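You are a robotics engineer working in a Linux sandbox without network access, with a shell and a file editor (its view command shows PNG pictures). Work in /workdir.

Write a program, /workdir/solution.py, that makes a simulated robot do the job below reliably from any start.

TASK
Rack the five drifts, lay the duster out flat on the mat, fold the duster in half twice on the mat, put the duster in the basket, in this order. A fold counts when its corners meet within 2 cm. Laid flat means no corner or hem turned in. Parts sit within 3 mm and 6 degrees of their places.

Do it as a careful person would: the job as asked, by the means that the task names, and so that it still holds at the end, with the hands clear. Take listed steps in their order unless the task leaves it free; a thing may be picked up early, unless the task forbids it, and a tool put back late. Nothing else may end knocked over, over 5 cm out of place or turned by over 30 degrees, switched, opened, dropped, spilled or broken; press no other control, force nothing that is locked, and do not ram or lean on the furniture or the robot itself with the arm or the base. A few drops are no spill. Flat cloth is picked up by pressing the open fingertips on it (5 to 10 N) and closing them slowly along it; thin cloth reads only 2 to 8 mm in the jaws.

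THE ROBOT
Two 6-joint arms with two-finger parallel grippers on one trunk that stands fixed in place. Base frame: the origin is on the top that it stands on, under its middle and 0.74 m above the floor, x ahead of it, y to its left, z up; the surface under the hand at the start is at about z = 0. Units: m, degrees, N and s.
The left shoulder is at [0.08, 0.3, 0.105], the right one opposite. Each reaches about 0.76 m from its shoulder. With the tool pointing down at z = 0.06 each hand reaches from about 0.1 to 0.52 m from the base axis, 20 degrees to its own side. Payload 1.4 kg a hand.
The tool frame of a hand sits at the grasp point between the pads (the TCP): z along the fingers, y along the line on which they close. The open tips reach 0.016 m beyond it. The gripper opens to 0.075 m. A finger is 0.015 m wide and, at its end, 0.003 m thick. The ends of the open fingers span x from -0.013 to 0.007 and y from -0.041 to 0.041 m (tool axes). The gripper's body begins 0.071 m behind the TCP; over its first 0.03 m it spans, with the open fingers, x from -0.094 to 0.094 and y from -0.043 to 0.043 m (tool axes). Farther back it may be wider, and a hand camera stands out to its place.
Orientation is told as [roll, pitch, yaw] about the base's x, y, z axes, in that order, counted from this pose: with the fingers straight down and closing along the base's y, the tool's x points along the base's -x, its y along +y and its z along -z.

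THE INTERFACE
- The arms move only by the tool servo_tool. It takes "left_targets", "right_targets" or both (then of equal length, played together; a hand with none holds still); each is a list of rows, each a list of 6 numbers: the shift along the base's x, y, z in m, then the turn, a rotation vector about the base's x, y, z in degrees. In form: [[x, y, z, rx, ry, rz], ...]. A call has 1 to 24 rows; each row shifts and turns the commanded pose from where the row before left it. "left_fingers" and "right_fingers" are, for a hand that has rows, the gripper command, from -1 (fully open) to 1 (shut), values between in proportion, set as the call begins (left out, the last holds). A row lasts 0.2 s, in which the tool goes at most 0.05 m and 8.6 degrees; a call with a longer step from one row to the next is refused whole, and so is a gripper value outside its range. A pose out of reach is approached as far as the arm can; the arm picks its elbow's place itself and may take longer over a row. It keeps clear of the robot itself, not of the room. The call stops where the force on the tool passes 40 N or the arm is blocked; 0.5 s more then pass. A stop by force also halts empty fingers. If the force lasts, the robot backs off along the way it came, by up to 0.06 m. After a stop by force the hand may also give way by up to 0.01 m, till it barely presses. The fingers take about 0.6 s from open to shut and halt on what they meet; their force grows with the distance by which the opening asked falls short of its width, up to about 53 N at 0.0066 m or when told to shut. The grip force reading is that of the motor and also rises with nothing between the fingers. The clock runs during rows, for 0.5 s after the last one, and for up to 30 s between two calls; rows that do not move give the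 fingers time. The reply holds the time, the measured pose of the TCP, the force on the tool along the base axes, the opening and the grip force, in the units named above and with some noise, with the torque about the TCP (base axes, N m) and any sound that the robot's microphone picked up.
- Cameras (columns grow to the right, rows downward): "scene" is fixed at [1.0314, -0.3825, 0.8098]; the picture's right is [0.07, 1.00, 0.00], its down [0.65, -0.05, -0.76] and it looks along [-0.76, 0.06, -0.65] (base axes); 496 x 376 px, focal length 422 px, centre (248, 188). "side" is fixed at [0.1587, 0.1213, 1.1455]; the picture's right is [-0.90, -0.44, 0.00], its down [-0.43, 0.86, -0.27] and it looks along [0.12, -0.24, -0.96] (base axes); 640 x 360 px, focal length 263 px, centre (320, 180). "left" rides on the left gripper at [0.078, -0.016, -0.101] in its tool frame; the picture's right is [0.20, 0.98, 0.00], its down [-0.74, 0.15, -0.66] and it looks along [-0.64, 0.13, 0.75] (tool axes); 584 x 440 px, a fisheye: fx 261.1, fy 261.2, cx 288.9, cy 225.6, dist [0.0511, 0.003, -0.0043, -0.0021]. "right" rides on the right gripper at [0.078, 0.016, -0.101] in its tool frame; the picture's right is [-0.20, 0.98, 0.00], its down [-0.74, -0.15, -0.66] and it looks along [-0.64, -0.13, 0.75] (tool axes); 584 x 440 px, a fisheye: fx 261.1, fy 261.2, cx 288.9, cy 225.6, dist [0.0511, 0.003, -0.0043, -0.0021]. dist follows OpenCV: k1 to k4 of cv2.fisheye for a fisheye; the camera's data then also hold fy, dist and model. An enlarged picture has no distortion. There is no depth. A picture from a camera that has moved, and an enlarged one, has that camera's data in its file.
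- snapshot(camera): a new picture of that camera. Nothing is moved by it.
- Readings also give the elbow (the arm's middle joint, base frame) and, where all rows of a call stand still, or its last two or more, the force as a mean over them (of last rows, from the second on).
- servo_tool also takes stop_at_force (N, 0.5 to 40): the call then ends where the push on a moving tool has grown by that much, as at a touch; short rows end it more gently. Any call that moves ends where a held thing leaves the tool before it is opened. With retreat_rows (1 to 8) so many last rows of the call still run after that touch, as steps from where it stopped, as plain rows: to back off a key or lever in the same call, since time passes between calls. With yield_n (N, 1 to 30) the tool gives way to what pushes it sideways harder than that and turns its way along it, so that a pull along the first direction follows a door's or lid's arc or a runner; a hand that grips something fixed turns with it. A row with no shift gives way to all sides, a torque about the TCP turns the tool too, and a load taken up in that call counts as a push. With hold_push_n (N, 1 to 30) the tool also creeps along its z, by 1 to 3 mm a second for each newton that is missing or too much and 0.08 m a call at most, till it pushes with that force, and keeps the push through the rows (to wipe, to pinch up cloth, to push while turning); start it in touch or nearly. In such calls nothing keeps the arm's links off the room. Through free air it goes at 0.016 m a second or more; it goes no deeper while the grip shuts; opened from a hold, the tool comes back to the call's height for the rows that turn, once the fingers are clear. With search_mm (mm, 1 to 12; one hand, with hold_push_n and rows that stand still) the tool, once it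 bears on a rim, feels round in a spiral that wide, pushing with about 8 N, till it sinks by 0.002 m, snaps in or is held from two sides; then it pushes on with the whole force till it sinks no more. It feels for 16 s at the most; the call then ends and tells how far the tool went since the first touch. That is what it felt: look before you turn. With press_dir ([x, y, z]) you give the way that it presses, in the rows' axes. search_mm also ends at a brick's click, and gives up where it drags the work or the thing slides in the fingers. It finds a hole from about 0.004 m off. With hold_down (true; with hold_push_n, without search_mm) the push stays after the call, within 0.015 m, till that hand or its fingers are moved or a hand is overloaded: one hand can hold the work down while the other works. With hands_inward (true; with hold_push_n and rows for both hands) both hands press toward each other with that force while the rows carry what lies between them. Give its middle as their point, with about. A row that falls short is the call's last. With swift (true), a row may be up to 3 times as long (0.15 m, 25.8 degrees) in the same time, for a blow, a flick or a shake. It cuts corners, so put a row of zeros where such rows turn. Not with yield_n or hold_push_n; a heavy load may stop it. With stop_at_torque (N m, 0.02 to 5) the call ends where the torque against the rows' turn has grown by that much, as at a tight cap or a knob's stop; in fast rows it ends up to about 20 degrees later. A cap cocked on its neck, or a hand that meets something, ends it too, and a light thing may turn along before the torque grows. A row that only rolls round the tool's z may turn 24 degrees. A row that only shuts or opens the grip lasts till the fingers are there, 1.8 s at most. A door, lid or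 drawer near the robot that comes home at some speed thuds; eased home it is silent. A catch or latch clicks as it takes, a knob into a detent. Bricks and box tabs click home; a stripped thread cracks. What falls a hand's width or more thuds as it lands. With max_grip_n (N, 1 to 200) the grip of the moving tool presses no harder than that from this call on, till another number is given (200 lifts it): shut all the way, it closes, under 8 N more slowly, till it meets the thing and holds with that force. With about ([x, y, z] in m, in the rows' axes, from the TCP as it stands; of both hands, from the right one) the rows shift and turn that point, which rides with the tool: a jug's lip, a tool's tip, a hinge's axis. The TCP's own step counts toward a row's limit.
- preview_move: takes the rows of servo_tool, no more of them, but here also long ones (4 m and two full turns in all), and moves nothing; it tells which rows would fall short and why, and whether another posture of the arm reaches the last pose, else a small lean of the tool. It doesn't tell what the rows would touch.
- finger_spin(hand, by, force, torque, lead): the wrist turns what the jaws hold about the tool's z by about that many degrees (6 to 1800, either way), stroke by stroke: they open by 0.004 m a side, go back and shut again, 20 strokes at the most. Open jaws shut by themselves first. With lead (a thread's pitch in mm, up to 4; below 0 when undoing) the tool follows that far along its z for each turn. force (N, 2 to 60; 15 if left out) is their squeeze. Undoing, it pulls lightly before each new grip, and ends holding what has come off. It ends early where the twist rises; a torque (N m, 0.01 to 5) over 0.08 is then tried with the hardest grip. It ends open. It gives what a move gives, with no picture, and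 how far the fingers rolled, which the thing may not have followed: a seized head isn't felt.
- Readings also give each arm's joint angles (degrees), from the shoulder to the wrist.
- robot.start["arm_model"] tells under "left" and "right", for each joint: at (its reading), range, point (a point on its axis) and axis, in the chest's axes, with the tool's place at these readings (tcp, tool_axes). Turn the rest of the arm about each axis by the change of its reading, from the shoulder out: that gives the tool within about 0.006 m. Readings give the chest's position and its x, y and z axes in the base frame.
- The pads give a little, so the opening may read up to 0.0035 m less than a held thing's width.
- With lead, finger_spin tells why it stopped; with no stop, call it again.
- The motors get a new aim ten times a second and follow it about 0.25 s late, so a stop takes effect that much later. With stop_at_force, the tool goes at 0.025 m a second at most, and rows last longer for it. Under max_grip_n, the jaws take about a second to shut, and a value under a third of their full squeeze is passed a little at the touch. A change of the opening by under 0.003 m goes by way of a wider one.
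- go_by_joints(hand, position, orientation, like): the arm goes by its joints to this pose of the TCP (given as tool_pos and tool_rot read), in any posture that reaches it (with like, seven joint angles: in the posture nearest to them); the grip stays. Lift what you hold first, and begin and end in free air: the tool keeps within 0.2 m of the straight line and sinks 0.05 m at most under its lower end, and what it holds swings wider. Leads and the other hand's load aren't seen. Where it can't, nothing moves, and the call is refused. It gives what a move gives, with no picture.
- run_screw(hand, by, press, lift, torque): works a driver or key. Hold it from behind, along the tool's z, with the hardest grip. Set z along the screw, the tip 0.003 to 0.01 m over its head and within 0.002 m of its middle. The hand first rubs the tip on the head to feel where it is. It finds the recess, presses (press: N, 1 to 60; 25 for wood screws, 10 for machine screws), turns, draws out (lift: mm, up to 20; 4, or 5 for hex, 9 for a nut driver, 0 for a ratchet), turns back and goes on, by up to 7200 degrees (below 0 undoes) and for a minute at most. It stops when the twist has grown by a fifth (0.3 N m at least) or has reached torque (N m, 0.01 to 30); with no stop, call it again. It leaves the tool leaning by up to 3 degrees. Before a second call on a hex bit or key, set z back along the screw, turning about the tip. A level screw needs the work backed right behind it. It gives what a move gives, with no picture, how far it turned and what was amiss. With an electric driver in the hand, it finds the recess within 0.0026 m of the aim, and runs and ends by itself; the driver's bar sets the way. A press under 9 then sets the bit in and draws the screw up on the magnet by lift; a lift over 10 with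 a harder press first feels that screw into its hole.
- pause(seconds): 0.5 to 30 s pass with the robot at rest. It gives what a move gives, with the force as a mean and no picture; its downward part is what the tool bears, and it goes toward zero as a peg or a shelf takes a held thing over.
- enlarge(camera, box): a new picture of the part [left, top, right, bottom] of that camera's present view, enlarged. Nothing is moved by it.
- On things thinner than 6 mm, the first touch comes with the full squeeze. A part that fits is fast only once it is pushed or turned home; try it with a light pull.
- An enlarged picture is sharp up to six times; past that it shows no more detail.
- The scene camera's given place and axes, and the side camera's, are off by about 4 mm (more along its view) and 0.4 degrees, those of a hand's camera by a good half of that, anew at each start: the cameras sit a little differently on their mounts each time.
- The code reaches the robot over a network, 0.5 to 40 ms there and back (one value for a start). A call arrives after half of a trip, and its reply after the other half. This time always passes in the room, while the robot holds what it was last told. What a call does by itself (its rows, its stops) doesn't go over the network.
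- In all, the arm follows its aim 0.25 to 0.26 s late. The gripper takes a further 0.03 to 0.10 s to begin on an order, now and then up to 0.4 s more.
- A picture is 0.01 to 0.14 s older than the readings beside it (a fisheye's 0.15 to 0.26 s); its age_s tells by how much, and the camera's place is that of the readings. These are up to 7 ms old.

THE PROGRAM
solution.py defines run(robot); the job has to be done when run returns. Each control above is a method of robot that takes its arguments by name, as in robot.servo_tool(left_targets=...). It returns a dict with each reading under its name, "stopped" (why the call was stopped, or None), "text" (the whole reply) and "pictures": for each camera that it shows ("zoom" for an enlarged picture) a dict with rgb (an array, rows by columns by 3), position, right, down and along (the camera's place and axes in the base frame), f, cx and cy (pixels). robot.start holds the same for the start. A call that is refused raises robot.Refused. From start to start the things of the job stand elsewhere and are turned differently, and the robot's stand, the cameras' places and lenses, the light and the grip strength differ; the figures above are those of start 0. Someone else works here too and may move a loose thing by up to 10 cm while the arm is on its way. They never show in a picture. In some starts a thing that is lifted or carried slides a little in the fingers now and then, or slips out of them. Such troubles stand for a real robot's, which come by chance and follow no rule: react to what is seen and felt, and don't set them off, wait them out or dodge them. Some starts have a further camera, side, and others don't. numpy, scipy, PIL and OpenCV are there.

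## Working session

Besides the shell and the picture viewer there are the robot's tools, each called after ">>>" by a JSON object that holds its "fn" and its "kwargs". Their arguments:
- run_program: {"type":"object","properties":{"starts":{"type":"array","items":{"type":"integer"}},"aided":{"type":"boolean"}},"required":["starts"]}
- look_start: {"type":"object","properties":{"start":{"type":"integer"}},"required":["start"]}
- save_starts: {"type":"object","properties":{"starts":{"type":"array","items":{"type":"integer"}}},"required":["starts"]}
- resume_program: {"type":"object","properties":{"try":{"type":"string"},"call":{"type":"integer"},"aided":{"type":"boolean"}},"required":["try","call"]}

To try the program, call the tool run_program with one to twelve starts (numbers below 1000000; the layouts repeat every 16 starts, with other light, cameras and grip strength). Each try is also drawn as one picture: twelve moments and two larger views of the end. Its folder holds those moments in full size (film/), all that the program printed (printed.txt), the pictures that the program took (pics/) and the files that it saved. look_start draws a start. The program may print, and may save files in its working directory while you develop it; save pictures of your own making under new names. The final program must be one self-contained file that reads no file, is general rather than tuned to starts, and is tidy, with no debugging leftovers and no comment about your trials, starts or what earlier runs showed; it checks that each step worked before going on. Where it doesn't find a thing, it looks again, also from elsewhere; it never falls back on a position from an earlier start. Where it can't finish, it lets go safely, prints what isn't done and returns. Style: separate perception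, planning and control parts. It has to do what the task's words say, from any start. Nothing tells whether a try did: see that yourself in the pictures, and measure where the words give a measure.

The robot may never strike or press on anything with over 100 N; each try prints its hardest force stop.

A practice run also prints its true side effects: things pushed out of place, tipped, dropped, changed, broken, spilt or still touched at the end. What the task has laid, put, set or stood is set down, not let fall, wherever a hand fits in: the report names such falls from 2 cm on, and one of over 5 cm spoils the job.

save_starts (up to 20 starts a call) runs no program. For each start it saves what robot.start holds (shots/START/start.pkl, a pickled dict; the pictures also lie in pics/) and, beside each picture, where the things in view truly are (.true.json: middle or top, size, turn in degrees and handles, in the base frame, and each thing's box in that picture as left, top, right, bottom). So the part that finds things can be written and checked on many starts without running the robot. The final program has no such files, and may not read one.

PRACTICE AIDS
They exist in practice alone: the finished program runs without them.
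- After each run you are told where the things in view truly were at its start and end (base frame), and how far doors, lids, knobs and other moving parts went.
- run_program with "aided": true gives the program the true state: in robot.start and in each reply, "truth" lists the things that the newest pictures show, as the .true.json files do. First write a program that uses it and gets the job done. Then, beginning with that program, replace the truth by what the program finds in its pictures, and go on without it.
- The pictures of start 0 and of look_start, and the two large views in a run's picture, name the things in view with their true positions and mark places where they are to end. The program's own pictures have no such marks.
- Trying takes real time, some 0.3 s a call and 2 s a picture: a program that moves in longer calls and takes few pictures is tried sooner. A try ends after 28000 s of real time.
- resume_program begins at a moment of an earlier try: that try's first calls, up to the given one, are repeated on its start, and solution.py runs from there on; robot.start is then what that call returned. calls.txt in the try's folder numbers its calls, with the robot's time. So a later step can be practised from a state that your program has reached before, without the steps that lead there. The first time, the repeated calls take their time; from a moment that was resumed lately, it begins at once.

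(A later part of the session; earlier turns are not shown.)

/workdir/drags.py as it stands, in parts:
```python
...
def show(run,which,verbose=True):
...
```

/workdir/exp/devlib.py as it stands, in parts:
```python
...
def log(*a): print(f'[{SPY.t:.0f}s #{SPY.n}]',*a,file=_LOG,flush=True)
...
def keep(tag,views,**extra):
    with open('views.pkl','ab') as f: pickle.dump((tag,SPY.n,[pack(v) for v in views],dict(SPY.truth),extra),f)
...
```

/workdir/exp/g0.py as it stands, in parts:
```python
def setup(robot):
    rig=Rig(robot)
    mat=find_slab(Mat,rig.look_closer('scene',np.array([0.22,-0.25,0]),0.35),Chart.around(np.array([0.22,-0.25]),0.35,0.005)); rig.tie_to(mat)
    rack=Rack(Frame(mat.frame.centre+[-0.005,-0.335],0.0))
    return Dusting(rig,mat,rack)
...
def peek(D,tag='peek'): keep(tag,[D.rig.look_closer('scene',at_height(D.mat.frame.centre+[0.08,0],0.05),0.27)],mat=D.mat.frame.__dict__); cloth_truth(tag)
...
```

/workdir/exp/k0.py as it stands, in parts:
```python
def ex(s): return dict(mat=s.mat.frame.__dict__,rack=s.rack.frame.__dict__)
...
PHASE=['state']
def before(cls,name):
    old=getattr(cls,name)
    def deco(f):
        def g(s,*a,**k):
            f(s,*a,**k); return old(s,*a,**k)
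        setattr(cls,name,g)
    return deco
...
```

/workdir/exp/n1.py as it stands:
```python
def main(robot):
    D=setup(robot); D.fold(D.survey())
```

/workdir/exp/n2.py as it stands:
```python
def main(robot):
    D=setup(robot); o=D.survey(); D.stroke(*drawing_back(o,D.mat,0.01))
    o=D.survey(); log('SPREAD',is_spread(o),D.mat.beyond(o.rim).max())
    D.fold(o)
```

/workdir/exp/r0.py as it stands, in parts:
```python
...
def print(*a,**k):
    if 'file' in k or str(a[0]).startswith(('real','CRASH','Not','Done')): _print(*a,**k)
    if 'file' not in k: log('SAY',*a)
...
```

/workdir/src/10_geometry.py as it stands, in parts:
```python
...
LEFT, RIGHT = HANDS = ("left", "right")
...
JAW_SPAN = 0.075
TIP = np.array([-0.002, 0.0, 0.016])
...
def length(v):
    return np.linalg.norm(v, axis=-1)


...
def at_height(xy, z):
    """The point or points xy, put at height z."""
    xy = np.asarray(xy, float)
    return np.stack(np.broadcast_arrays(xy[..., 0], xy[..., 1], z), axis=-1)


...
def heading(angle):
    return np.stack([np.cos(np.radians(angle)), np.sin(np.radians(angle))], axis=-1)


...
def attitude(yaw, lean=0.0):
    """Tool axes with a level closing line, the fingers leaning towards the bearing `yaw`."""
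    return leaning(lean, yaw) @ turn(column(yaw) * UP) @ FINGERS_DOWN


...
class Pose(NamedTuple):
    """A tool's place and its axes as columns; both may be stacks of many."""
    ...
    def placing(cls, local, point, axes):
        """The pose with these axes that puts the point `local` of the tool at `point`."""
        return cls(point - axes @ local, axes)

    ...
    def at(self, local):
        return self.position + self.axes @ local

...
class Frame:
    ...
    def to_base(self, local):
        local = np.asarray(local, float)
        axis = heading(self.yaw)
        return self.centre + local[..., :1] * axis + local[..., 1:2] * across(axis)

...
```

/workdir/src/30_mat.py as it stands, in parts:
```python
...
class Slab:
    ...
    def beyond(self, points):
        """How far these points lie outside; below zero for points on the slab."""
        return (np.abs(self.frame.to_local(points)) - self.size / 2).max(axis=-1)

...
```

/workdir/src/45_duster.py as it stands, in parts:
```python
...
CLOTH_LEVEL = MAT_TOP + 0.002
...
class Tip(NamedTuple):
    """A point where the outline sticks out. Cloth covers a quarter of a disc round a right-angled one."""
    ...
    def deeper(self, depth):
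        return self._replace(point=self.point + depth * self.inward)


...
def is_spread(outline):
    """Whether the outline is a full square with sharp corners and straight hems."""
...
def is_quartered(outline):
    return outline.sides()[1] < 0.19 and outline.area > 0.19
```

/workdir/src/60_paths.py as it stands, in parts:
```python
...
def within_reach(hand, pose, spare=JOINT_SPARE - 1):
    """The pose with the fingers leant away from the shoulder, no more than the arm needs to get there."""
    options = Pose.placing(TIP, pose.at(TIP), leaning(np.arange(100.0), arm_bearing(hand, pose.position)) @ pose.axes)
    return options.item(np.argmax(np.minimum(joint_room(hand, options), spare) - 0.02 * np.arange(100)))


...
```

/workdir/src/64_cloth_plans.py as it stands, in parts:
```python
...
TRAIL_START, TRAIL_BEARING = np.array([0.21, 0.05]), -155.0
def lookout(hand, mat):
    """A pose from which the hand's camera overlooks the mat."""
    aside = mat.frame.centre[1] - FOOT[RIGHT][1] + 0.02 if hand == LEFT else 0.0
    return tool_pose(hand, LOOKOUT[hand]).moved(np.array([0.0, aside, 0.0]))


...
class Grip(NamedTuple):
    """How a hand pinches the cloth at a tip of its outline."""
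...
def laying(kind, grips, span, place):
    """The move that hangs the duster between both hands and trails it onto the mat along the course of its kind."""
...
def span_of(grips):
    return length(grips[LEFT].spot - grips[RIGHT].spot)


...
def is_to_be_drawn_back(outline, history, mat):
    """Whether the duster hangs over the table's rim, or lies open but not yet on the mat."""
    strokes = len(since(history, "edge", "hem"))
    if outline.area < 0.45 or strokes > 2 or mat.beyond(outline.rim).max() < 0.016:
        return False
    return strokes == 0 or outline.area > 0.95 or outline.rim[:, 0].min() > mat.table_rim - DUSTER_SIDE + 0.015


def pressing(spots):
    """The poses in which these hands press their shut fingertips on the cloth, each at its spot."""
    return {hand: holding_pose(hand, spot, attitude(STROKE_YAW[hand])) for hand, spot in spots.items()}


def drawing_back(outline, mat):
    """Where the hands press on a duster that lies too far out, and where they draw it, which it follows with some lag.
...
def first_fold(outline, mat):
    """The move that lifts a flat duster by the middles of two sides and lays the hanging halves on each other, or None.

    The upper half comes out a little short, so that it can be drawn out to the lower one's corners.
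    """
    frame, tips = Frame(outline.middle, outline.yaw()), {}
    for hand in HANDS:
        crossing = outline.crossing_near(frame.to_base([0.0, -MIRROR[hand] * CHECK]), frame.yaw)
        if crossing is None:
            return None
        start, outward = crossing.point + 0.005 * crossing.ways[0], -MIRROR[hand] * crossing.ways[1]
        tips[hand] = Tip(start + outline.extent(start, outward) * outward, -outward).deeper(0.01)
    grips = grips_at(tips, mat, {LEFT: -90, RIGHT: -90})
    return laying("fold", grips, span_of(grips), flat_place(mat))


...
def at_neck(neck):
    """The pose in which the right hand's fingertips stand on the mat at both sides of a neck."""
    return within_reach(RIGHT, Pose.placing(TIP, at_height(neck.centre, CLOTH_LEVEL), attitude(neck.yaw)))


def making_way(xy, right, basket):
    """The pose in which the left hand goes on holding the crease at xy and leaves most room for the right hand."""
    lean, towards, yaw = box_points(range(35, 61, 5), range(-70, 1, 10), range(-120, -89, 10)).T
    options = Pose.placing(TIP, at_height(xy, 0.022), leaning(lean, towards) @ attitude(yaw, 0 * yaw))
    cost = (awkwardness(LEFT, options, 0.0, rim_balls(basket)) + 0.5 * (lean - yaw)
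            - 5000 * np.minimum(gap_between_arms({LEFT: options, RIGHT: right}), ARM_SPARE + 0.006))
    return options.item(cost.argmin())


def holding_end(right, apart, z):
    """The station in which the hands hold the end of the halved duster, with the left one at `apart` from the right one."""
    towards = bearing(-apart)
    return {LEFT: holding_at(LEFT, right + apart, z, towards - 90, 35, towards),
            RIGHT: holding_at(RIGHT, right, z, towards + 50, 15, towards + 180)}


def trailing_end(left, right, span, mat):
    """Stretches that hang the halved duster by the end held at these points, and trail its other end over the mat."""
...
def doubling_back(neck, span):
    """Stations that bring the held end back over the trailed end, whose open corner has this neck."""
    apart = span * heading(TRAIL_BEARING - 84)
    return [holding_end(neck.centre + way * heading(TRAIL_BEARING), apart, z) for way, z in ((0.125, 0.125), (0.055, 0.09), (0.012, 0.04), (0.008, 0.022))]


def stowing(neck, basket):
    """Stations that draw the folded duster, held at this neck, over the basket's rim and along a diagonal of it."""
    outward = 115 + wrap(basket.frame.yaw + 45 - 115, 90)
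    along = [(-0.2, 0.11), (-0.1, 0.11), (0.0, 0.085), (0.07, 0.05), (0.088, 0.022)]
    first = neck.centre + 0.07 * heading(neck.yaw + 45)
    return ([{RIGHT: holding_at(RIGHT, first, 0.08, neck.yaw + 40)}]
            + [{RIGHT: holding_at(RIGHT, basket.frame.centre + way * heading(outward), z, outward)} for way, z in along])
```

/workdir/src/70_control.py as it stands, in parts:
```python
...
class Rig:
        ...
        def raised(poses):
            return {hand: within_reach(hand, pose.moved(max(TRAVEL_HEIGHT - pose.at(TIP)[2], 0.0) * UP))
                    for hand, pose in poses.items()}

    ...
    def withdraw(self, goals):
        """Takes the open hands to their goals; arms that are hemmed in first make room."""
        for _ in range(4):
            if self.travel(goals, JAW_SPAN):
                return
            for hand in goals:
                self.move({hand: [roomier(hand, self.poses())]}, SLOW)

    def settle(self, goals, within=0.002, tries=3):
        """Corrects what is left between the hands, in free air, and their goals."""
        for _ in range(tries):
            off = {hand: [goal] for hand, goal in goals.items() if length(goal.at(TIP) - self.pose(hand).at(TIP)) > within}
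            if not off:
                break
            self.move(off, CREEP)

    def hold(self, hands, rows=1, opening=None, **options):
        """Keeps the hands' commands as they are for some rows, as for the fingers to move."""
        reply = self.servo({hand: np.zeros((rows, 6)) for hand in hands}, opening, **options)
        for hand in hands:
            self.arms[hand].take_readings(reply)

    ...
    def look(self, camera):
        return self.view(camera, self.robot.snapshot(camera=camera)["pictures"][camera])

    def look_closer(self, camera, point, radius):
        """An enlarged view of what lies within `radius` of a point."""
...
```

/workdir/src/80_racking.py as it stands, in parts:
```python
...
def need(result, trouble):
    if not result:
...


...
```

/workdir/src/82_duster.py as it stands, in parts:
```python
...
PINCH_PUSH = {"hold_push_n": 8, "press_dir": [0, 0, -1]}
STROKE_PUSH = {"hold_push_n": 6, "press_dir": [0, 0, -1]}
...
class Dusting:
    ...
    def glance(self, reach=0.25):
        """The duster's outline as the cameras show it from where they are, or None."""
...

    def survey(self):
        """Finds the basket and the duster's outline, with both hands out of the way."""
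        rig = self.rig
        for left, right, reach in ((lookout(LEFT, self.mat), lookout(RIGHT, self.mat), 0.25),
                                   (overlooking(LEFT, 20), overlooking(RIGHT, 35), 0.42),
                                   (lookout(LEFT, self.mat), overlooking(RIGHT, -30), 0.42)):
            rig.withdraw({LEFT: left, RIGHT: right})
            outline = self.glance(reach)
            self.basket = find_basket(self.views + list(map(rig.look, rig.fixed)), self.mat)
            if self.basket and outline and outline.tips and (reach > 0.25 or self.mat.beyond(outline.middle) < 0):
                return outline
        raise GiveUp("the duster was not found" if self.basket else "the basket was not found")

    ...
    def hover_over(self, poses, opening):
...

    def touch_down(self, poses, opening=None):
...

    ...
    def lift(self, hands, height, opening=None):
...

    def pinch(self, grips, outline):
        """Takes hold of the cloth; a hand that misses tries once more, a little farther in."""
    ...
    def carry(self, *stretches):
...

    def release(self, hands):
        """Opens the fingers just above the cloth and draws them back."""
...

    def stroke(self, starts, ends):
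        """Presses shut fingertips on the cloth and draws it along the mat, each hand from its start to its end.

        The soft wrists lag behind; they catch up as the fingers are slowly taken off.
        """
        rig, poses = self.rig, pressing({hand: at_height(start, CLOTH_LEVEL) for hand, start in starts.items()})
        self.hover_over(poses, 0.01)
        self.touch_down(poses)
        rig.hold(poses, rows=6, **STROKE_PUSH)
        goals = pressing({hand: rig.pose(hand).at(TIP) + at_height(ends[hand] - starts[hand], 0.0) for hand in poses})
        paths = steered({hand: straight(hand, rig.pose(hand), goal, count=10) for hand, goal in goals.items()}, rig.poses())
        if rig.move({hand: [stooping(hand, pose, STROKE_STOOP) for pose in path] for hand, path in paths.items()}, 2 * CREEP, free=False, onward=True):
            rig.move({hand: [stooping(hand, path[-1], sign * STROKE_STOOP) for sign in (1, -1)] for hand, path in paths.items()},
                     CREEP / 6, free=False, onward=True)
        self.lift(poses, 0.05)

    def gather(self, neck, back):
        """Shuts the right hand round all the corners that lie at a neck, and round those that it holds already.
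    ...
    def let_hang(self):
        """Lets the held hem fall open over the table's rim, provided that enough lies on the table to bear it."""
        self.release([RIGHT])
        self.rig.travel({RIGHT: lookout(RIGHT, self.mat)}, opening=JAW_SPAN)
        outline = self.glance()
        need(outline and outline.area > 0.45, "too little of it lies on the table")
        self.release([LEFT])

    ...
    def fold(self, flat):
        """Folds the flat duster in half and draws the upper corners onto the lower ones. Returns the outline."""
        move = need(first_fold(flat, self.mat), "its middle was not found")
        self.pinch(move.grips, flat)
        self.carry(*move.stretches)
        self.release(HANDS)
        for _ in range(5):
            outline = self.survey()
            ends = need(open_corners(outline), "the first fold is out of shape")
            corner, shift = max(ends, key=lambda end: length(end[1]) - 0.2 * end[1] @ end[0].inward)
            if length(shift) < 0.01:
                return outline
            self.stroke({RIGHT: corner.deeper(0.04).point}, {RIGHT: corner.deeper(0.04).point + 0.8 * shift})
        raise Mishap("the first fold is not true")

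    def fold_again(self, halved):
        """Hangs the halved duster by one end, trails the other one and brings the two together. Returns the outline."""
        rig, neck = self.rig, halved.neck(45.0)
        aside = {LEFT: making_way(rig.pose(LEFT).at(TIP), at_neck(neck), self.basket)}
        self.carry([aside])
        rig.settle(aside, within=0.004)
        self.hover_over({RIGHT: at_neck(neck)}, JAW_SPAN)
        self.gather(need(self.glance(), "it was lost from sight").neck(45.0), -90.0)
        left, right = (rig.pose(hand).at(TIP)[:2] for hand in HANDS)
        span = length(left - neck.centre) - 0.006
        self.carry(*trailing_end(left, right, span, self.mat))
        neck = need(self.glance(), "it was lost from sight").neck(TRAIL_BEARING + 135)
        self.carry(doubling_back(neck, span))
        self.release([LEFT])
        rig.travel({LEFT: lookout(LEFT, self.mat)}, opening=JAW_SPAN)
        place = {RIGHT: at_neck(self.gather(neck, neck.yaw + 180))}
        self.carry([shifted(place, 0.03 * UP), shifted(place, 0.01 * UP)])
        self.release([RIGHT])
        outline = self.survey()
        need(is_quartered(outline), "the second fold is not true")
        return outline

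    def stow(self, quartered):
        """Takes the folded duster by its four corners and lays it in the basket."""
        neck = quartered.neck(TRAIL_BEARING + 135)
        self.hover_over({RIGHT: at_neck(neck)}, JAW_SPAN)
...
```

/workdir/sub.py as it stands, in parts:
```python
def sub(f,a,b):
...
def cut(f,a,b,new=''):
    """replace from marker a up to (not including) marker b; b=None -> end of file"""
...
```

View /workdir/my/m.png

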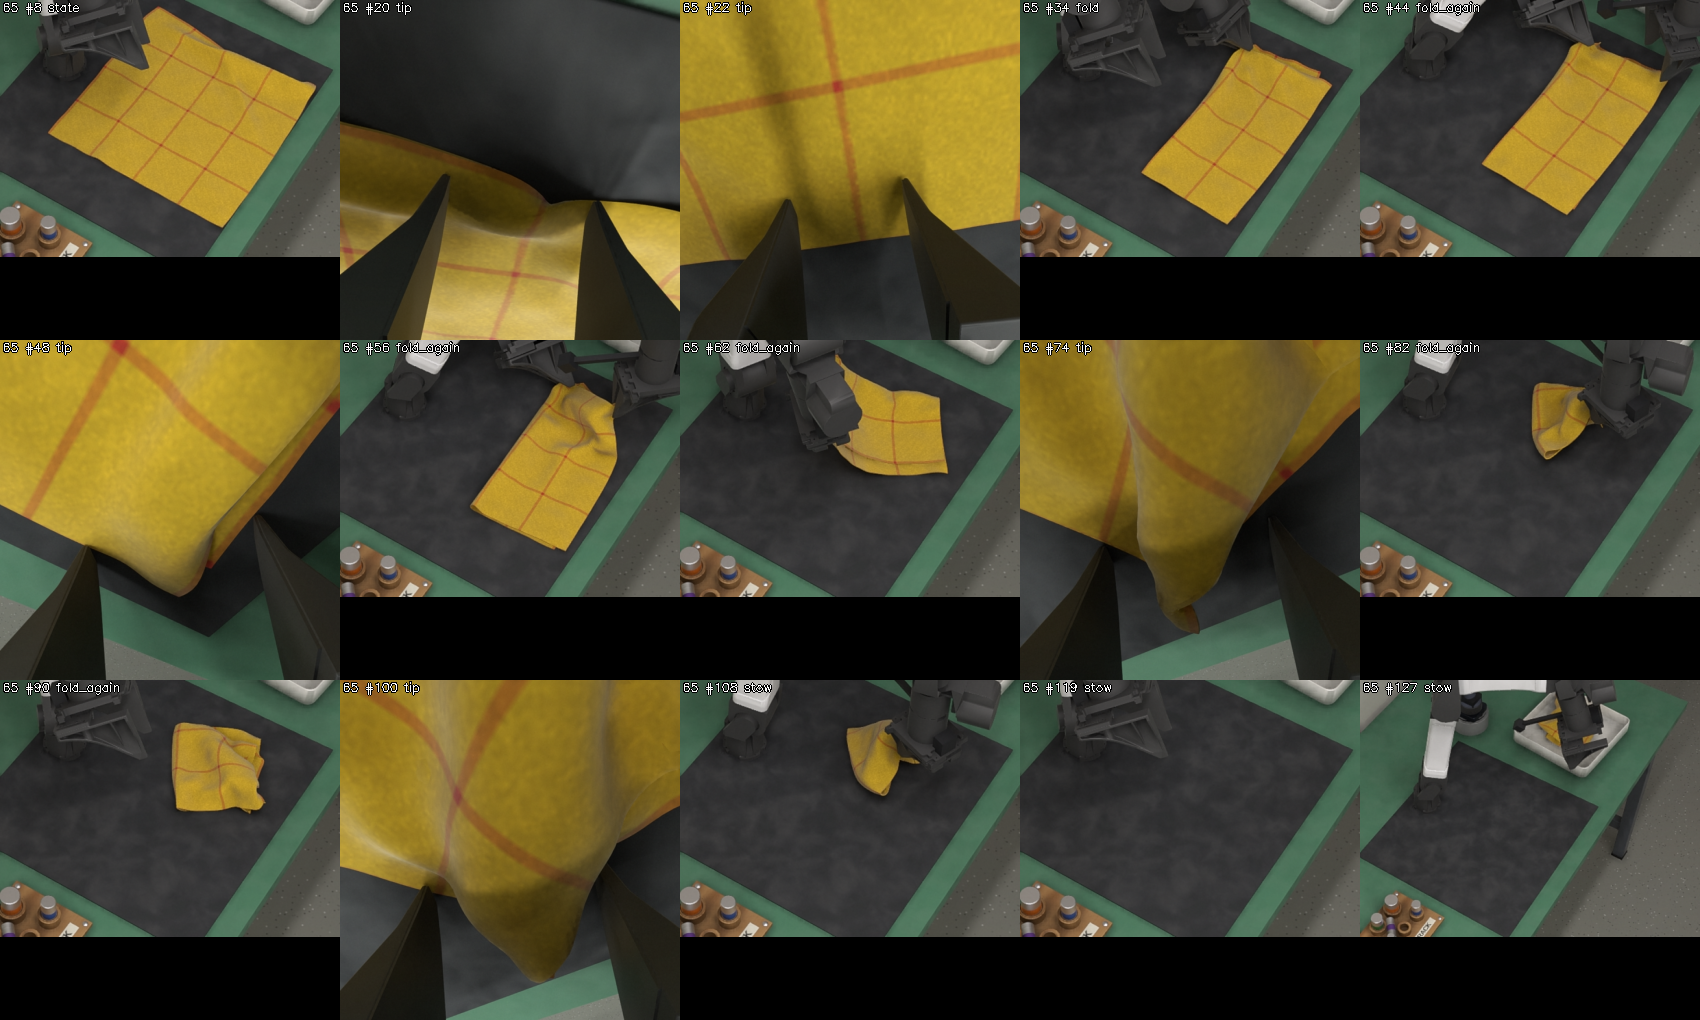

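```bash
cd /workdir && python3 - <<'F'
from sub import *
P='src/64_cloth_plans.py'; D='src/82_duster.py'
sub(P,"outward) * outward, -outward).deeper(0.01)","outward) * outward, -outward).deeper(0.003)")
sub(P,'laying("fold", grips, span_of(grips), ','laying("fold", grips, span_of(grips) + 0.003, ')
sub(P,"def making_way",'''def at_crease(outline):
    """The left hand's pinch at the left end of a halved duster's crease."""
    neck = outline.neck(135.0)
    pose = Pose.placing(TIP, at_height(neck.centre, CLOTH_LEVEL + 0.0015), attitude(neck.yaw - 180, 15.0))
    return Grip(Tip(neck.centre, -heading(neck.yaw)), within_reach(LEFT, pose), JAW_SPAN, 0.0)


def making_way''')
sub(P,"range(-120, -89, 10)","range(-120, -44, 15)")
sub(P,"z, towards - 90, 35, towards)","z, towards - 50, 35, towards)")
sub(P,"((0.125, 0.125), (0.055, 0.09), (0.012, 0.04), (0.008, 0.022))","((0.125, 0.125), (0.055, 0.09), (0.01, 0.04), (0.0, 0.018))")
sub(D,'''        rig, poses = self.rig, pressing({hand: at_height(start, CLOTH_LEVEL) for hand, start in starts.items()})
        self.hover_over(poses, 0.01)
        self.touch_down(poses)
        rig.hold(poses, rows=6, **STROKE_PUSH)
        goals = pressing({hand: rig.pose(hand).at(TIP) + at_height(ends[hand] - starts[hand], 0.0) for hand in poses})
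''','''        rig = self.rig
        self.press(starts)
        goals = pressing({hand: rig.pose(hand).at(TIP) + at_height(ends[hand] - starts[hand], 0.0) for hand in starts})
''')
sub(D,"        self.lift(poses, 0.05)\n","        self.lift(starts, 0.05)\n")
sub(D,"    def stroke(",'''    def press(self, spots):
        poses = pressing({hand: at_height(spot, CLOTH_LEVEL) for hand, spot in spots.items()})
        self.hover_over(poses, 0.01)
        self.touch_down(poses)
        self.rig.hold(poses, rows=6, **STROKE_PUSH)

    def pat(self, hand, spot):
        """Flattens what a pinch has raised."""
        self.press({hand: spot})
        self.lift([hand], 0.05)

    def stroke(''')
cut(D,"    def fold_again","    def stow",'''    def fold_again(self, halved):
        """Hangs the halved duster by one end, trails the other one and brings the two together. Returns the outline."""
        rig, neck = self.rig, halved.neck(45.0)
        self.pinch({LEFT: at_crease(halved)}, halved)
        aside = {LEFT: making_way(rig.pose(LEFT).at(TIP), at_neck(neck), self.basket)}
        self.carry([aside])
        rig.settle(aside, within=0.004)
        self.hover_over({RIGHT: at_neck(neck)}, JAW_SPAN)
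        self.gather(need(self.glance(), "it was lost from sight").neck(45.0), -90.0)
        left, right = (rig.pose(hand).at(TIP)[:2] for hand in HANDS)
        span = length(left - neck.centre)
        self.carry(*trailing_end(left, right, span, self.mat))
        neck = need(self.glance(), "it was lost from sight").neck(TRAIL_BEARING + 135)
        stations = doubling_back(neck, span)
        self.carry(stations)
        rig.look(RIGHT)
        rig.settle(stations[-1], within=0.003)
        self.release(HANDS)
        self.survey()
        self.pat(RIGHT, neck.to_base([-0.006, 0.0]))
        outline = self.survey()
        need(is_quartered(outline), "the second fold is not true")
        return outline

''')
sub(D,'''        self.release([RIGHT])
        outline = self.survey()
        need(is_quartered(outline) and''','''        spot = self.rig.pose(RIGHT).at(TIP + [0.01, 0.0, 0.0])[:2]
        self.release([RIGHT])
        self.pat(RIGHT, spot)
        outline = self.survey()
        need(is_quartered(outline) and''')
open('exp/n2.py','w').write('''def main(robot):
    D=setup(robot); h=['hem']
    while is_to_be_drawn_back(o:=D.survey(),h,D.mat): D.stroke(*drawing_back(o,D.mat)); h.append('back')
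    log('SPREAD',is_spread(o),D.mat.beyond(o.rim).max())
    try: D.stow(D.fold_again(D.fold(o)))
    except Mishap as e: print('Not',e)
''')
F
./mk r0 g0 k0 n2
```

```text
(no output)
```

>>> {"fn": "resume_program", "kwargs": {"try": "045_start102", "call": 328, "aided": true}}

```text
start 102: the program ran to its end; ended at 714 s after 197 calls; force stops 0; side effects: duster is still touched; picture: runs/049_start102/film.png
truly, at the start (base frame, m): red bearing drift middle [0.347, -0.655, 0.025], turned -113.0 degrees; purple bearing drift middle [0.392, -0.455, 0.025], turned -76.0 degrees; blue bearing drift middle [0.327, -0.498, 0.025], turned 173.0 degrees; green bearing drift middle [0.408, -0.546, 0.025], turned 87.0 degrees; orange bearing drift middle [0.295, -0.696, 0.025], turned -63.0 degrees; duster middle [0.183, -0.155, 0.027], its own corners [[0.144, -0.205, 0.004], [0.087, -0.149, 0.005], [0.217, -0.168, 0.067], [0.267, -0.205, 0.004]], 19% lying open; mat top [0.22, -0.2, 0.003], turned 90.0 degrees; cloth basket top [0.261, 0.221, 0.004], turned 83.0 degrees; basket middle [0.261, 0.221, 0.02], turned 83.0 degrees; clipboard middle [-0.105, -0.62, 0.009], turned 176.0 degrees
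truly, at the end (base frame, m): red bearing drift middle [0.227, -0.583, 0.033], turned -121.0 degrees; purple bearing drift middle [0.227, -0.535, 0.033], turned -101.0 degrees; blue bearing drift middle [0.227, -0.487, 0.033], turned 163.0 degrees; green bearing drift middle [0.175, -0.563, 0.033], turned 62.0 degrees; orange bearing drift middle [0.175, -0.507, 0.033], turned -43.0 degrees; duster middle [0.277, 0.211, 0.019], its own corners [[0.201, 0.314, 0.012], [0.227, 0.287, 0.005], [0.205, 0.283, 0.005], [0.395, 0.148, 0.012]], 29% lying open; mat top [0.22, -0.2, 0.003], turned 90.0 degrees; cloth basket top [0.258, 0.219, 0.004], turned 84.0 degrees; basket middle [0.258, 0.219, 0.02], turned 84.0 degrees
Not the hand did not get down to it
real 326 cpu 21
```

```bash
cd /workdir && ./show 5 340
```

```text
049_start102
[438s #8] STATE TRUE [[0.474, -0.097, -0.094], [0.251, -0.099, 0.004], [0.251, -0.414, 0.01], [0.474, -0.401, -0.093]] 0.72 0.01
[438s #8]   area 0.72 [221.0, 321.4]  open 0.72 [([258.6, -420.7], 0.27), ([473.1, -407.2], 0.29), ([473.1, -102.7], 0.29), ([257.1, -102.7], 0.29)]
[465s #23] STROKED {'left': ([293.1, -134.2], [-133.6, -5.0], [-3.7, 4.1]), 'right': ([297.6, -384.7], [-138.5, -21.1], [13.9, -7.7])}
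[472s #29] STATE TRUE [[0.451, -0.104, 0.004], [0.142, -0.118, 0.004], [0.144, -0.428, 0.009], [0.46, -0.417, 0.002]] 0.97 0.012
[472s #29]   area 1.03 [319.3, 321.0]  open 0.97 [([150.6, -432.7], 0.28), ([465.6, -417.7], 0.3), ([450.6, -107.2], 0.29), ([146.1, -123.7], 0.3)]
[498s #44] STROKED {'left': ([189.6, -149.2], [-31.5, 9.4], [-2.9, 7.5]), 'right': ([195.6, -399.7], [-37.2, -6.7], [3.1, -2.7])}
[505s #50] STATE TRUE [[0.447, -0.103, 0.004], [0.13, -0.117, 0.004], [0.145, -0.428, 0.008], [0.46, -0.417, 0.002]] 0.99 0.012
[505s #50]   area 1.05 [321.4, 322.5]  open 0.99 [([150.6, -432.7], 0.28), ([465.6, -419.2], 0.29), ([449.1, -107.2], 0.29), ([134.1, -122.2], 0.29)]
[532s #65] STROKED {'left': ([180.6, -152.2], [-20.2, 12.2], [-4.5, 7.7]), 'right': ([191.1, -401.2], [-31.4, -4.0], [0.3, -0.1])}
[539s #71] STATE TRUE [[0.445, -0.101, 0.004], [0.127, -0.115, 0.004], [0.144, -0.428, 0.009], [0.459, -0.415, 0.002]] 1.0 0.01
[539s #71]   area 1.05 [321.6, 322.8]  open 1.0 [([152.1, -434.2], 0.29), ([464.1, -413.2], 0.31), ([446.1, -105.7], 0.29), ([131.1, -120.7], 0.29)]
[539s #73] SPREAD True 0.0296187334898107
[539s #73] PHASE fold  open 1.0
[539s #73] MOVED fold True {'left': ([294.4, -135.8], -86, 15, 0.055, 14), 'right': ([308.9, -405.8], -88, 0, 0.055, 7)}
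[561s #88]   shut {'left': (0.0029, 7.4), 'right': (0.0022, 55.2)}
[575s #97] STATE TRUE [[0.415, -0.101, 0.009], [0.417, -0.105, 0.004], [0.424, -0.423, 0.004], [0.425, -0.417, 0.013]] 0.52 0.014
[575s #97]   area 0.54 [163.8, 324.7] 01:7 23:11 open 0.52
[575s #99]   OPEN 0 [2.0, 1.0] true [-1.0, -6.0, -9.0] upper err [3.2, -6.7]
[575s #99]   OPEN 1 [2.5, 1.0] true [2.0, -4.0, -5.0] upper err [2.8, -8.0]
[575s #99] PHASE fold_again 01:7 23:11 open 0.52
[591s #111]   shut {'left': (0.0033, 18.6)}
[603s #120] STATE TRUE [[0.355, -0.09, 0.007], [0.366, -0.101, 0.004], [0.418, -0.413, 0.004], [0.42, -0.399, 0.011]] 0.44 0.039
[603s #120]   area 0.38 [160.9, 297.6] 01:16 23:16 open 0.44
[603s #120] GATHER [375.5, -154.6]
[616s #129]   shut {'right': (0.0033, 54.9)}
[618s #134] STATE TRUE [[0.384, -0.18, 0.046], [0.385, -0.199, 0.015], [0.43, -0.38, 0.004], [0.429, -0.374, 0.011]] 0.35 0.08
[618s #134]   area 0.28 [160.5, 268.3] 01:36 23:9 open 0.35
[627s #140] STATE TRUE [[0.265, -0.325, 0.118], [0.271, -0.319, 0.087], [0.412, -0.312, 0.009], [0.391, -0.341, 0.004]] 0.31 0.143
[627s #140]   area 0.31 [179.1, 200.3] 01:32 23:36 open 0.31
[641s #149] STATE TRUE [[0.428, -0.29, 0.017], [0.394, -0.304, 0.007], [0.414, -0.296, 0.004], [0.397, -0.339, 0.004]] 0.23 0.048
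[641s #149]   area 0.23 [156.8, 166.2] 01:38 02:20 03:59 12:22 13:35 23:46 open 0.23
[665s #167] STATE TRUE [[0.434, -0.295, 0.008], [0.396, -0.306, 0.006], [0.414, -0.296, 0.004], [0.397, -0.339, 0.004]] 0.23 0.046
[665s #167]   area 0.24 [159.1, 165.5] 01:40 02:20 03:58 12:21 13:33 23:46 open 0.23
[665s #169] PHASE stow 01:40 02:20 03:58 12:21 13:33 23:46 open 0.23
[671s #171] GATHER [416.4, -312.4]
[683s #180]   shut {'right': (0.0042, 54.6)}
[685s #185] STATE TRUE [[0.38, -0.293, 0.064], [0.351, -0.282, 0.064], [0.359, -0.284, 0.067], [0.404, -0.329, 0.004]] 0.2 0.091
[685s #185]   area 0.21 [157.7, 161.0] 01:31 02:23 03:74 12:9 13:93 23:90 open 0.2
[713s #196]   txt: right hand out of reach, approached as far as the arm can: row 3 (row 3: the arm would meet the robot's body; short by 0.006 m and 1.0 degrees) [-21.2,
[714s #197]   txt: right hand out of reach, approached as far as the arm can: row 3 (row 3: the arm would meet the robot's body; short by 0.025 m and 3.0 degrees) [-21.2,
```

View /workdir/my/m.png

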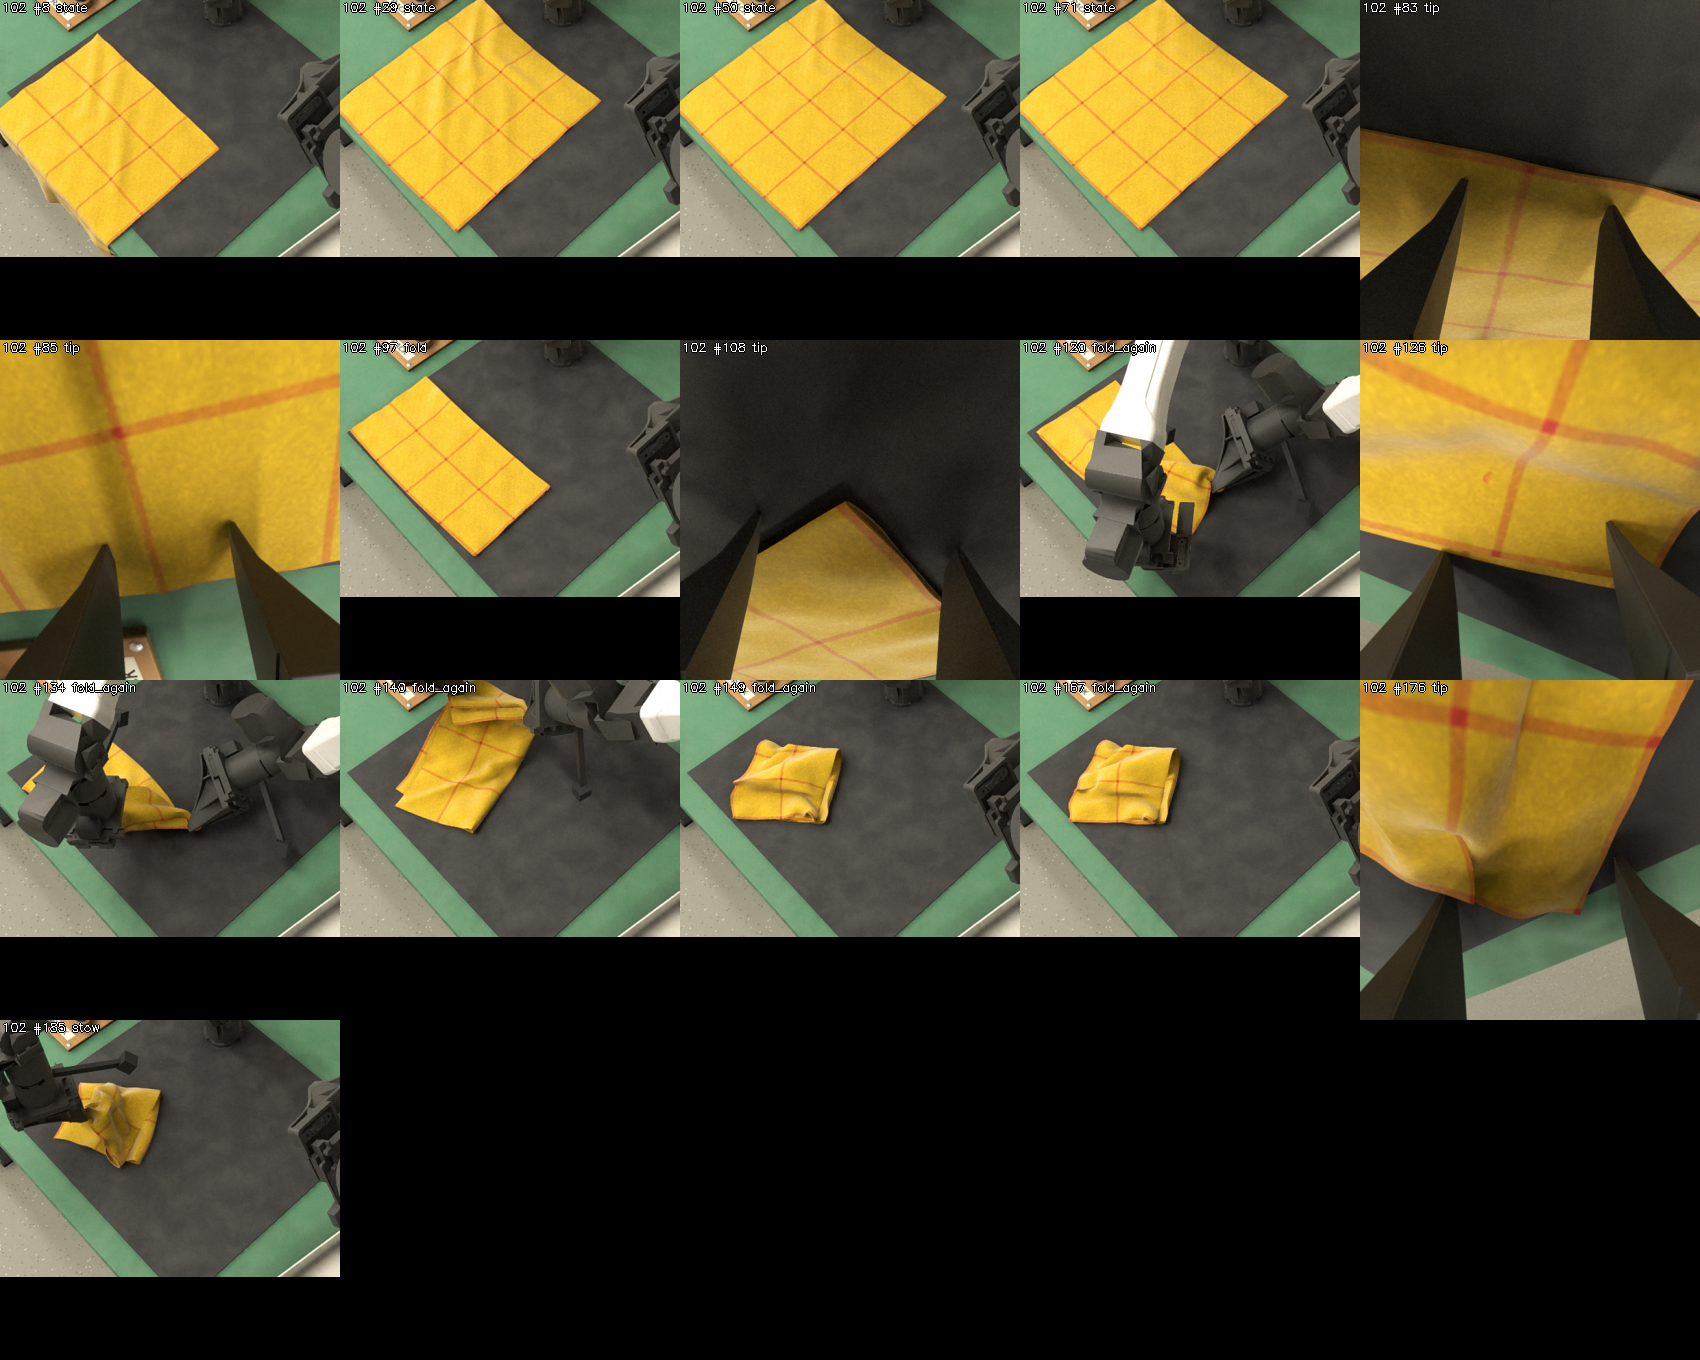

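```bash
cd /workdir && python3 - <<'F'
from sub import *
P='src/64_cloth_plans.py'; D='src/82_duster.py'
cut(P,"def at_crease","def making_way")
sub(P,"range(-120, -44, 15)","range(-120, -89, 10)")
sub(P,"z, towards - 50, 35, towards)","z, towards - 90, 35, towards)")
cut(D,"        self.release(HANDS)\n        for _ in range(5):","            ends = need",'''        self.release([RIGHT])
        rig.withdraw({RIGHT: lookout(RIGHT, self.mat)})
        aside = {LEFT: making_way(rig.pose(LEFT).at(TIP), at_neck(self.outline().neck(45.0)), self.basket)}
        self.carry([aside])
        rig.settle(aside, within=0.004)
        for _ in range(5):
            outline = self.outline()
''')
sub(D,'''        move = need(first_fold(''','''        rig, move = self.rig, need(first_fold(''')
sub(D,"    def survey(self",'''    def outline(self):
        return need(self.glance(), "it was lost from sight")

    def survey(self''')
sub(D,'''need(self.glance(), "it was lost from sight").neck(TRAIL''','''self.outline().neck(TRAIL''')
cut(D,"        self.pinch({LEFT: at_crease","        left, right = (rig.pose(hand)",'''        self.hover_over({RIGHT: at_neck(neck)}, JAW_SPAN)
        self.gather(neck, -90.0)
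''')
sub(D,"span = length(left - neck.centre)","span = length(left - neck.centre) - 0.003")
open('exp/n1.py','w').write('''def main(robot):
    D=setup(robot)
    try: D.fold_again(D.fold(D.survey()))
    except Mishap as e: print('Not',e)
@before(Dusting,'release')
def _(s,hands):
    if PHASE[0]=='fold_again': s.glance(); keep('tip',[s.rig.look_closer(RIGHT,s.rig.pose(RIGHT).at(TIP),0.07)],**ex(s)); show(s.rig,RIGHT); show(s.rig,LEFT)
''')
F
./mk r0 g0 k0 n1
```

```text
(no output)
```

>>> {"fn": "resume_program", "kwargs": {"try": "049_start102", "call": 401, "aided": true}}

```text
start 102: the program ran to its end; ended at 671 s after 116 calls; force stops 0; side effects: none; picture: runs/050_start102/film.png
truly, at the start (base frame, m): red bearing drift middle [0.347, -0.655, 0.025], turned -113.0 degrees; purple bearing drift middle [0.392, -0.455, 0.025], turned -76.0 degrees; blue bearing drift middle [0.327, -0.498, 0.025], turned 173.0 degrees; green bearing drift middle [0.408, -0.546, 0.025], turned 87.0 degrees; orange bearing drift middle [0.295, -0.696, 0.025], turned -63.0 degrees; duster middle [0.183, -0.155, 0.027], its own corners [[0.144, -0.205, 0.004], [0.087, -0.149, 0.005], [0.217, -0.168, 0.067], [0.267, -0.205, 0.004]], 19% lying open; mat top [0.22, -0.2, 0.003], turned 90.0 degrees; cloth basket top [0.261, 0.221, 0.004], turned 83.0 degrees; basket middle [0.261, 0.221, 0.02], turned 83.0 degrees; clipboard middle [-0.105, -0.62, 0.009], turned 176.0 degrees
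truly, at the end (base frame, m): red bearing drift middle [0.227, -0.583, 0.033], turned -121.0 degrees; purple bearing drift middle [0.227, -0.535, 0.033], turned -101.0 degrees; blue bearing drift middle [0.227, -0.487, 0.033], turned 164.0 degrees; green bearing drift middle [0.175, -0.563, 0.033], turned 62.0 degrees; orange bearing drift middle [0.175, -0.507, 0.033], turned -43.0 degrees; duster middle [0.321, -0.228, 0.01], its own corners [[0.434, -0.251, 0.013], [0.436, -0.24, 0.003], [0.42, -0.238, 0.005], [0.391, -0.285, 0.004]], 26% lying open; mat top [0.22, -0.2, 0.003], turned 90.0 degrees; cloth basket top [0.261, 0.221, 0.004], turned 83.0 degrees; basket middle [0.261, 0.221, 0.02], turned 83.0 degrees
real 212 cpu 14
```

```bash
cd /workdir && ./show 5 340
```

```text
050_start102
[541s #8] STATE TRUE [[0.445, -0.101, 0.004], [0.127, -0.115, 0.004], [0.144, -0.428, 0.009], [0.459, -0.415, 0.002]] 1.0 0.01
[541s #8]   area 1.05 [321.5, 322.0]  open 1.0 [([155.2, -434.3], 0.3), ([464.2, -416.3], 0.3), ([446.2, -105.8], 0.29), ([132.7, -120.8], 0.29)]
[541s #10] PHASE fold  open 1.0
[541s #10] MOVED fold True {'left': ([294.2, -135.9], -86, 15, 0.055, 14), 'right': ([308.9, -405.7], -88, 0, 0.055, 7)}
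[562s #25]   shut {'left': (0.0026, 7.6), 'right': (0.0022, 34.4)}
[575s #34] STATE TRUE [[0.422, -0.106, 0.009], [0.422, -0.107, 0.004], [0.417, -0.426, 0.004], [0.418, -0.422, 0.011]] 0.49 0.022
[575s #34]   area 0.52 [162.5, 325.1] 01:5 23:8 open 0.49
[579s #40] STATE TRUE [[0.419, -0.103, 0.009], [0.42, -0.106, 0.004], [0.416, -0.423, 0.004], [0.417, -0.418, 0.012]] 0.5 0.023
[579s #40]   area 0.52 [161.3, 323.3] 01:6 23:9 open 0.5
[579s #40]   OPEN 0 [2.6, 2.1] true [-1.0, -5.0, -8.0] upper err [2.1, -7.6]
[579s #40]   OPEN 1 [3.1, 2.1] true [1.0, -3.0, -5.0] upper err [1.6, -6.3]
[579s #40] PHASE fold_again 01:6 23:9 open 0.5
[587s #43] GATHER [405.9, -126.5]
[599s #52]   shut {'right': (0.0031, 35.3)}
[601s #57] STATE TRUE [[0.403, -0.156, 0.069], [0.419, -0.105, 0.004], [0.416, -0.422, 0.004], [0.432, -0.389, 0.004]] 0.48 0.076
[601s #57]   area 0.5 [169.5, 318.0] 01:84 23:37 open 0.48
[620s #70]   shut {'right': (0.0033, 55.1)}
[622s #75] STATE TRUE [[0.402, -0.158, 0.083], [0.402, -0.16, 0.075], [0.431, -0.399, 0.005], [0.441, -0.371, 0.003]] 0.41 0.083
[622s #75]   area 0.39 [164.0, 292.1] 01:8 23:30 open 0.41
[631s #81] STATE TRUE [[0.261, -0.348, 0.152], [0.258, -0.347, 0.145], [0.42, -0.255, 0.012], [0.391, -0.285, 0.004]] 0.33 0.152
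[631s #81]   area 0.35 [166.8, 226.2] 01:8 23:42 open 0.33
[640s #90] STATE TRUE [[0.428, -0.266, 0.036], [0.424, -0.267, 0.029], [0.42, -0.253, 0.012], [0.391, -0.285, 0.004]] 0.24 0.048
[640s #90]   area 0.21 [163.1, 166.8] 01:8 02:28 03:52 12:22 13:45 23:44 open 0.24
[640s #92]  right [ 0.403 -0.266  0.017] w 0.0031 F [-5.6, 3.5, -0.4] g 55.2
[640s #92]  left [ 0.341 -0.166  0.021] w 0.0026 F [0.4, -0.4, -0.9] g 8.9
[650s #99] STATE TRUE [[0.431, -0.255, 0.02], [0.434, -0.244, 0.006], [0.419, -0.239, 0.008], [0.391, -0.285, 0.004]] 0.25 0.042
[650s #99]   area 0.26 [168.2, 170.0] 01:18 02:23 03:52 12:16 13:59 23:54 open 0.25
[670s #114] STATE TRUE [[0.434, -0.251, 0.013], [0.436, -0.24, 0.003], [0.42, -0.238, 0.005], [0.391, -0.285, 0.004]] 0.26 0.041
[670s #114]   area 0.26 [168.4, 175.1] 01:15 02:21 03:56 12:16 13:64 23:55 open 0.26
```

View /workdir/my/m.png

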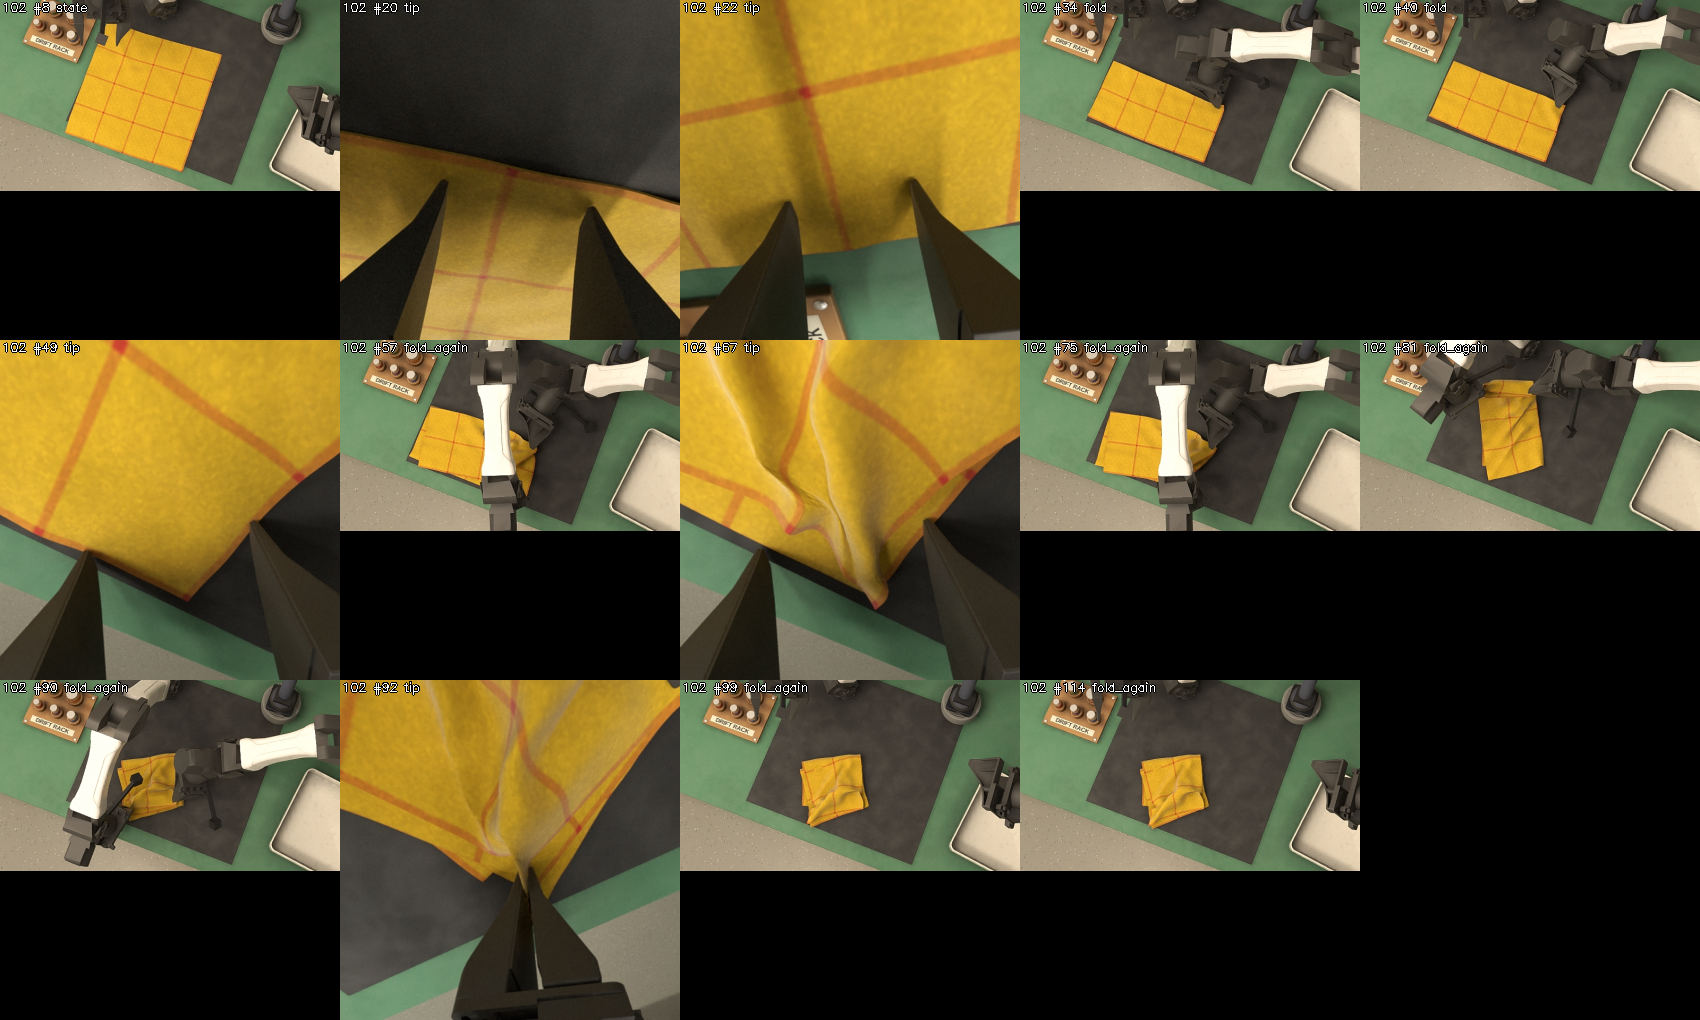

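```bash
cd /workdir
cat > exp/p1.py <<'F'
def main(robot):
    D=setup(robot); o=D.survey(); rig=D.rig; PHASE[0]='x'
    P={RIGHT:within_reach(RIGHT,Pose.placing(TIP,at_height(o.middle+[0.06,0],CLOTH_LEVEL),attitude(0.0)))}
    D.hover_over(P,JAW_SPAN); D.touch_down(P,0.07)
    rig.hold(P,rows=5,**PINCH_PUSH)
    for w in np.arange(0.066,0.003,-0.0035): rig.hold(P,rows=1,opening=w,max_grip_n=4,**PINCH_PUSH)
    keep('tip',[rig.look_closer(RIGHT,rig.pose(RIGHT).at(TIP),0.07)])
    rig.hold(P,rows=4,opening=0.0,max_grip_n=200,**PINCH_PUSH); D.lift(P,0.05,opening=0.0); show(rig,RIGHT); peek(D)
F
./mk r0 g0 k0 p1
```

```text
(no output)
```

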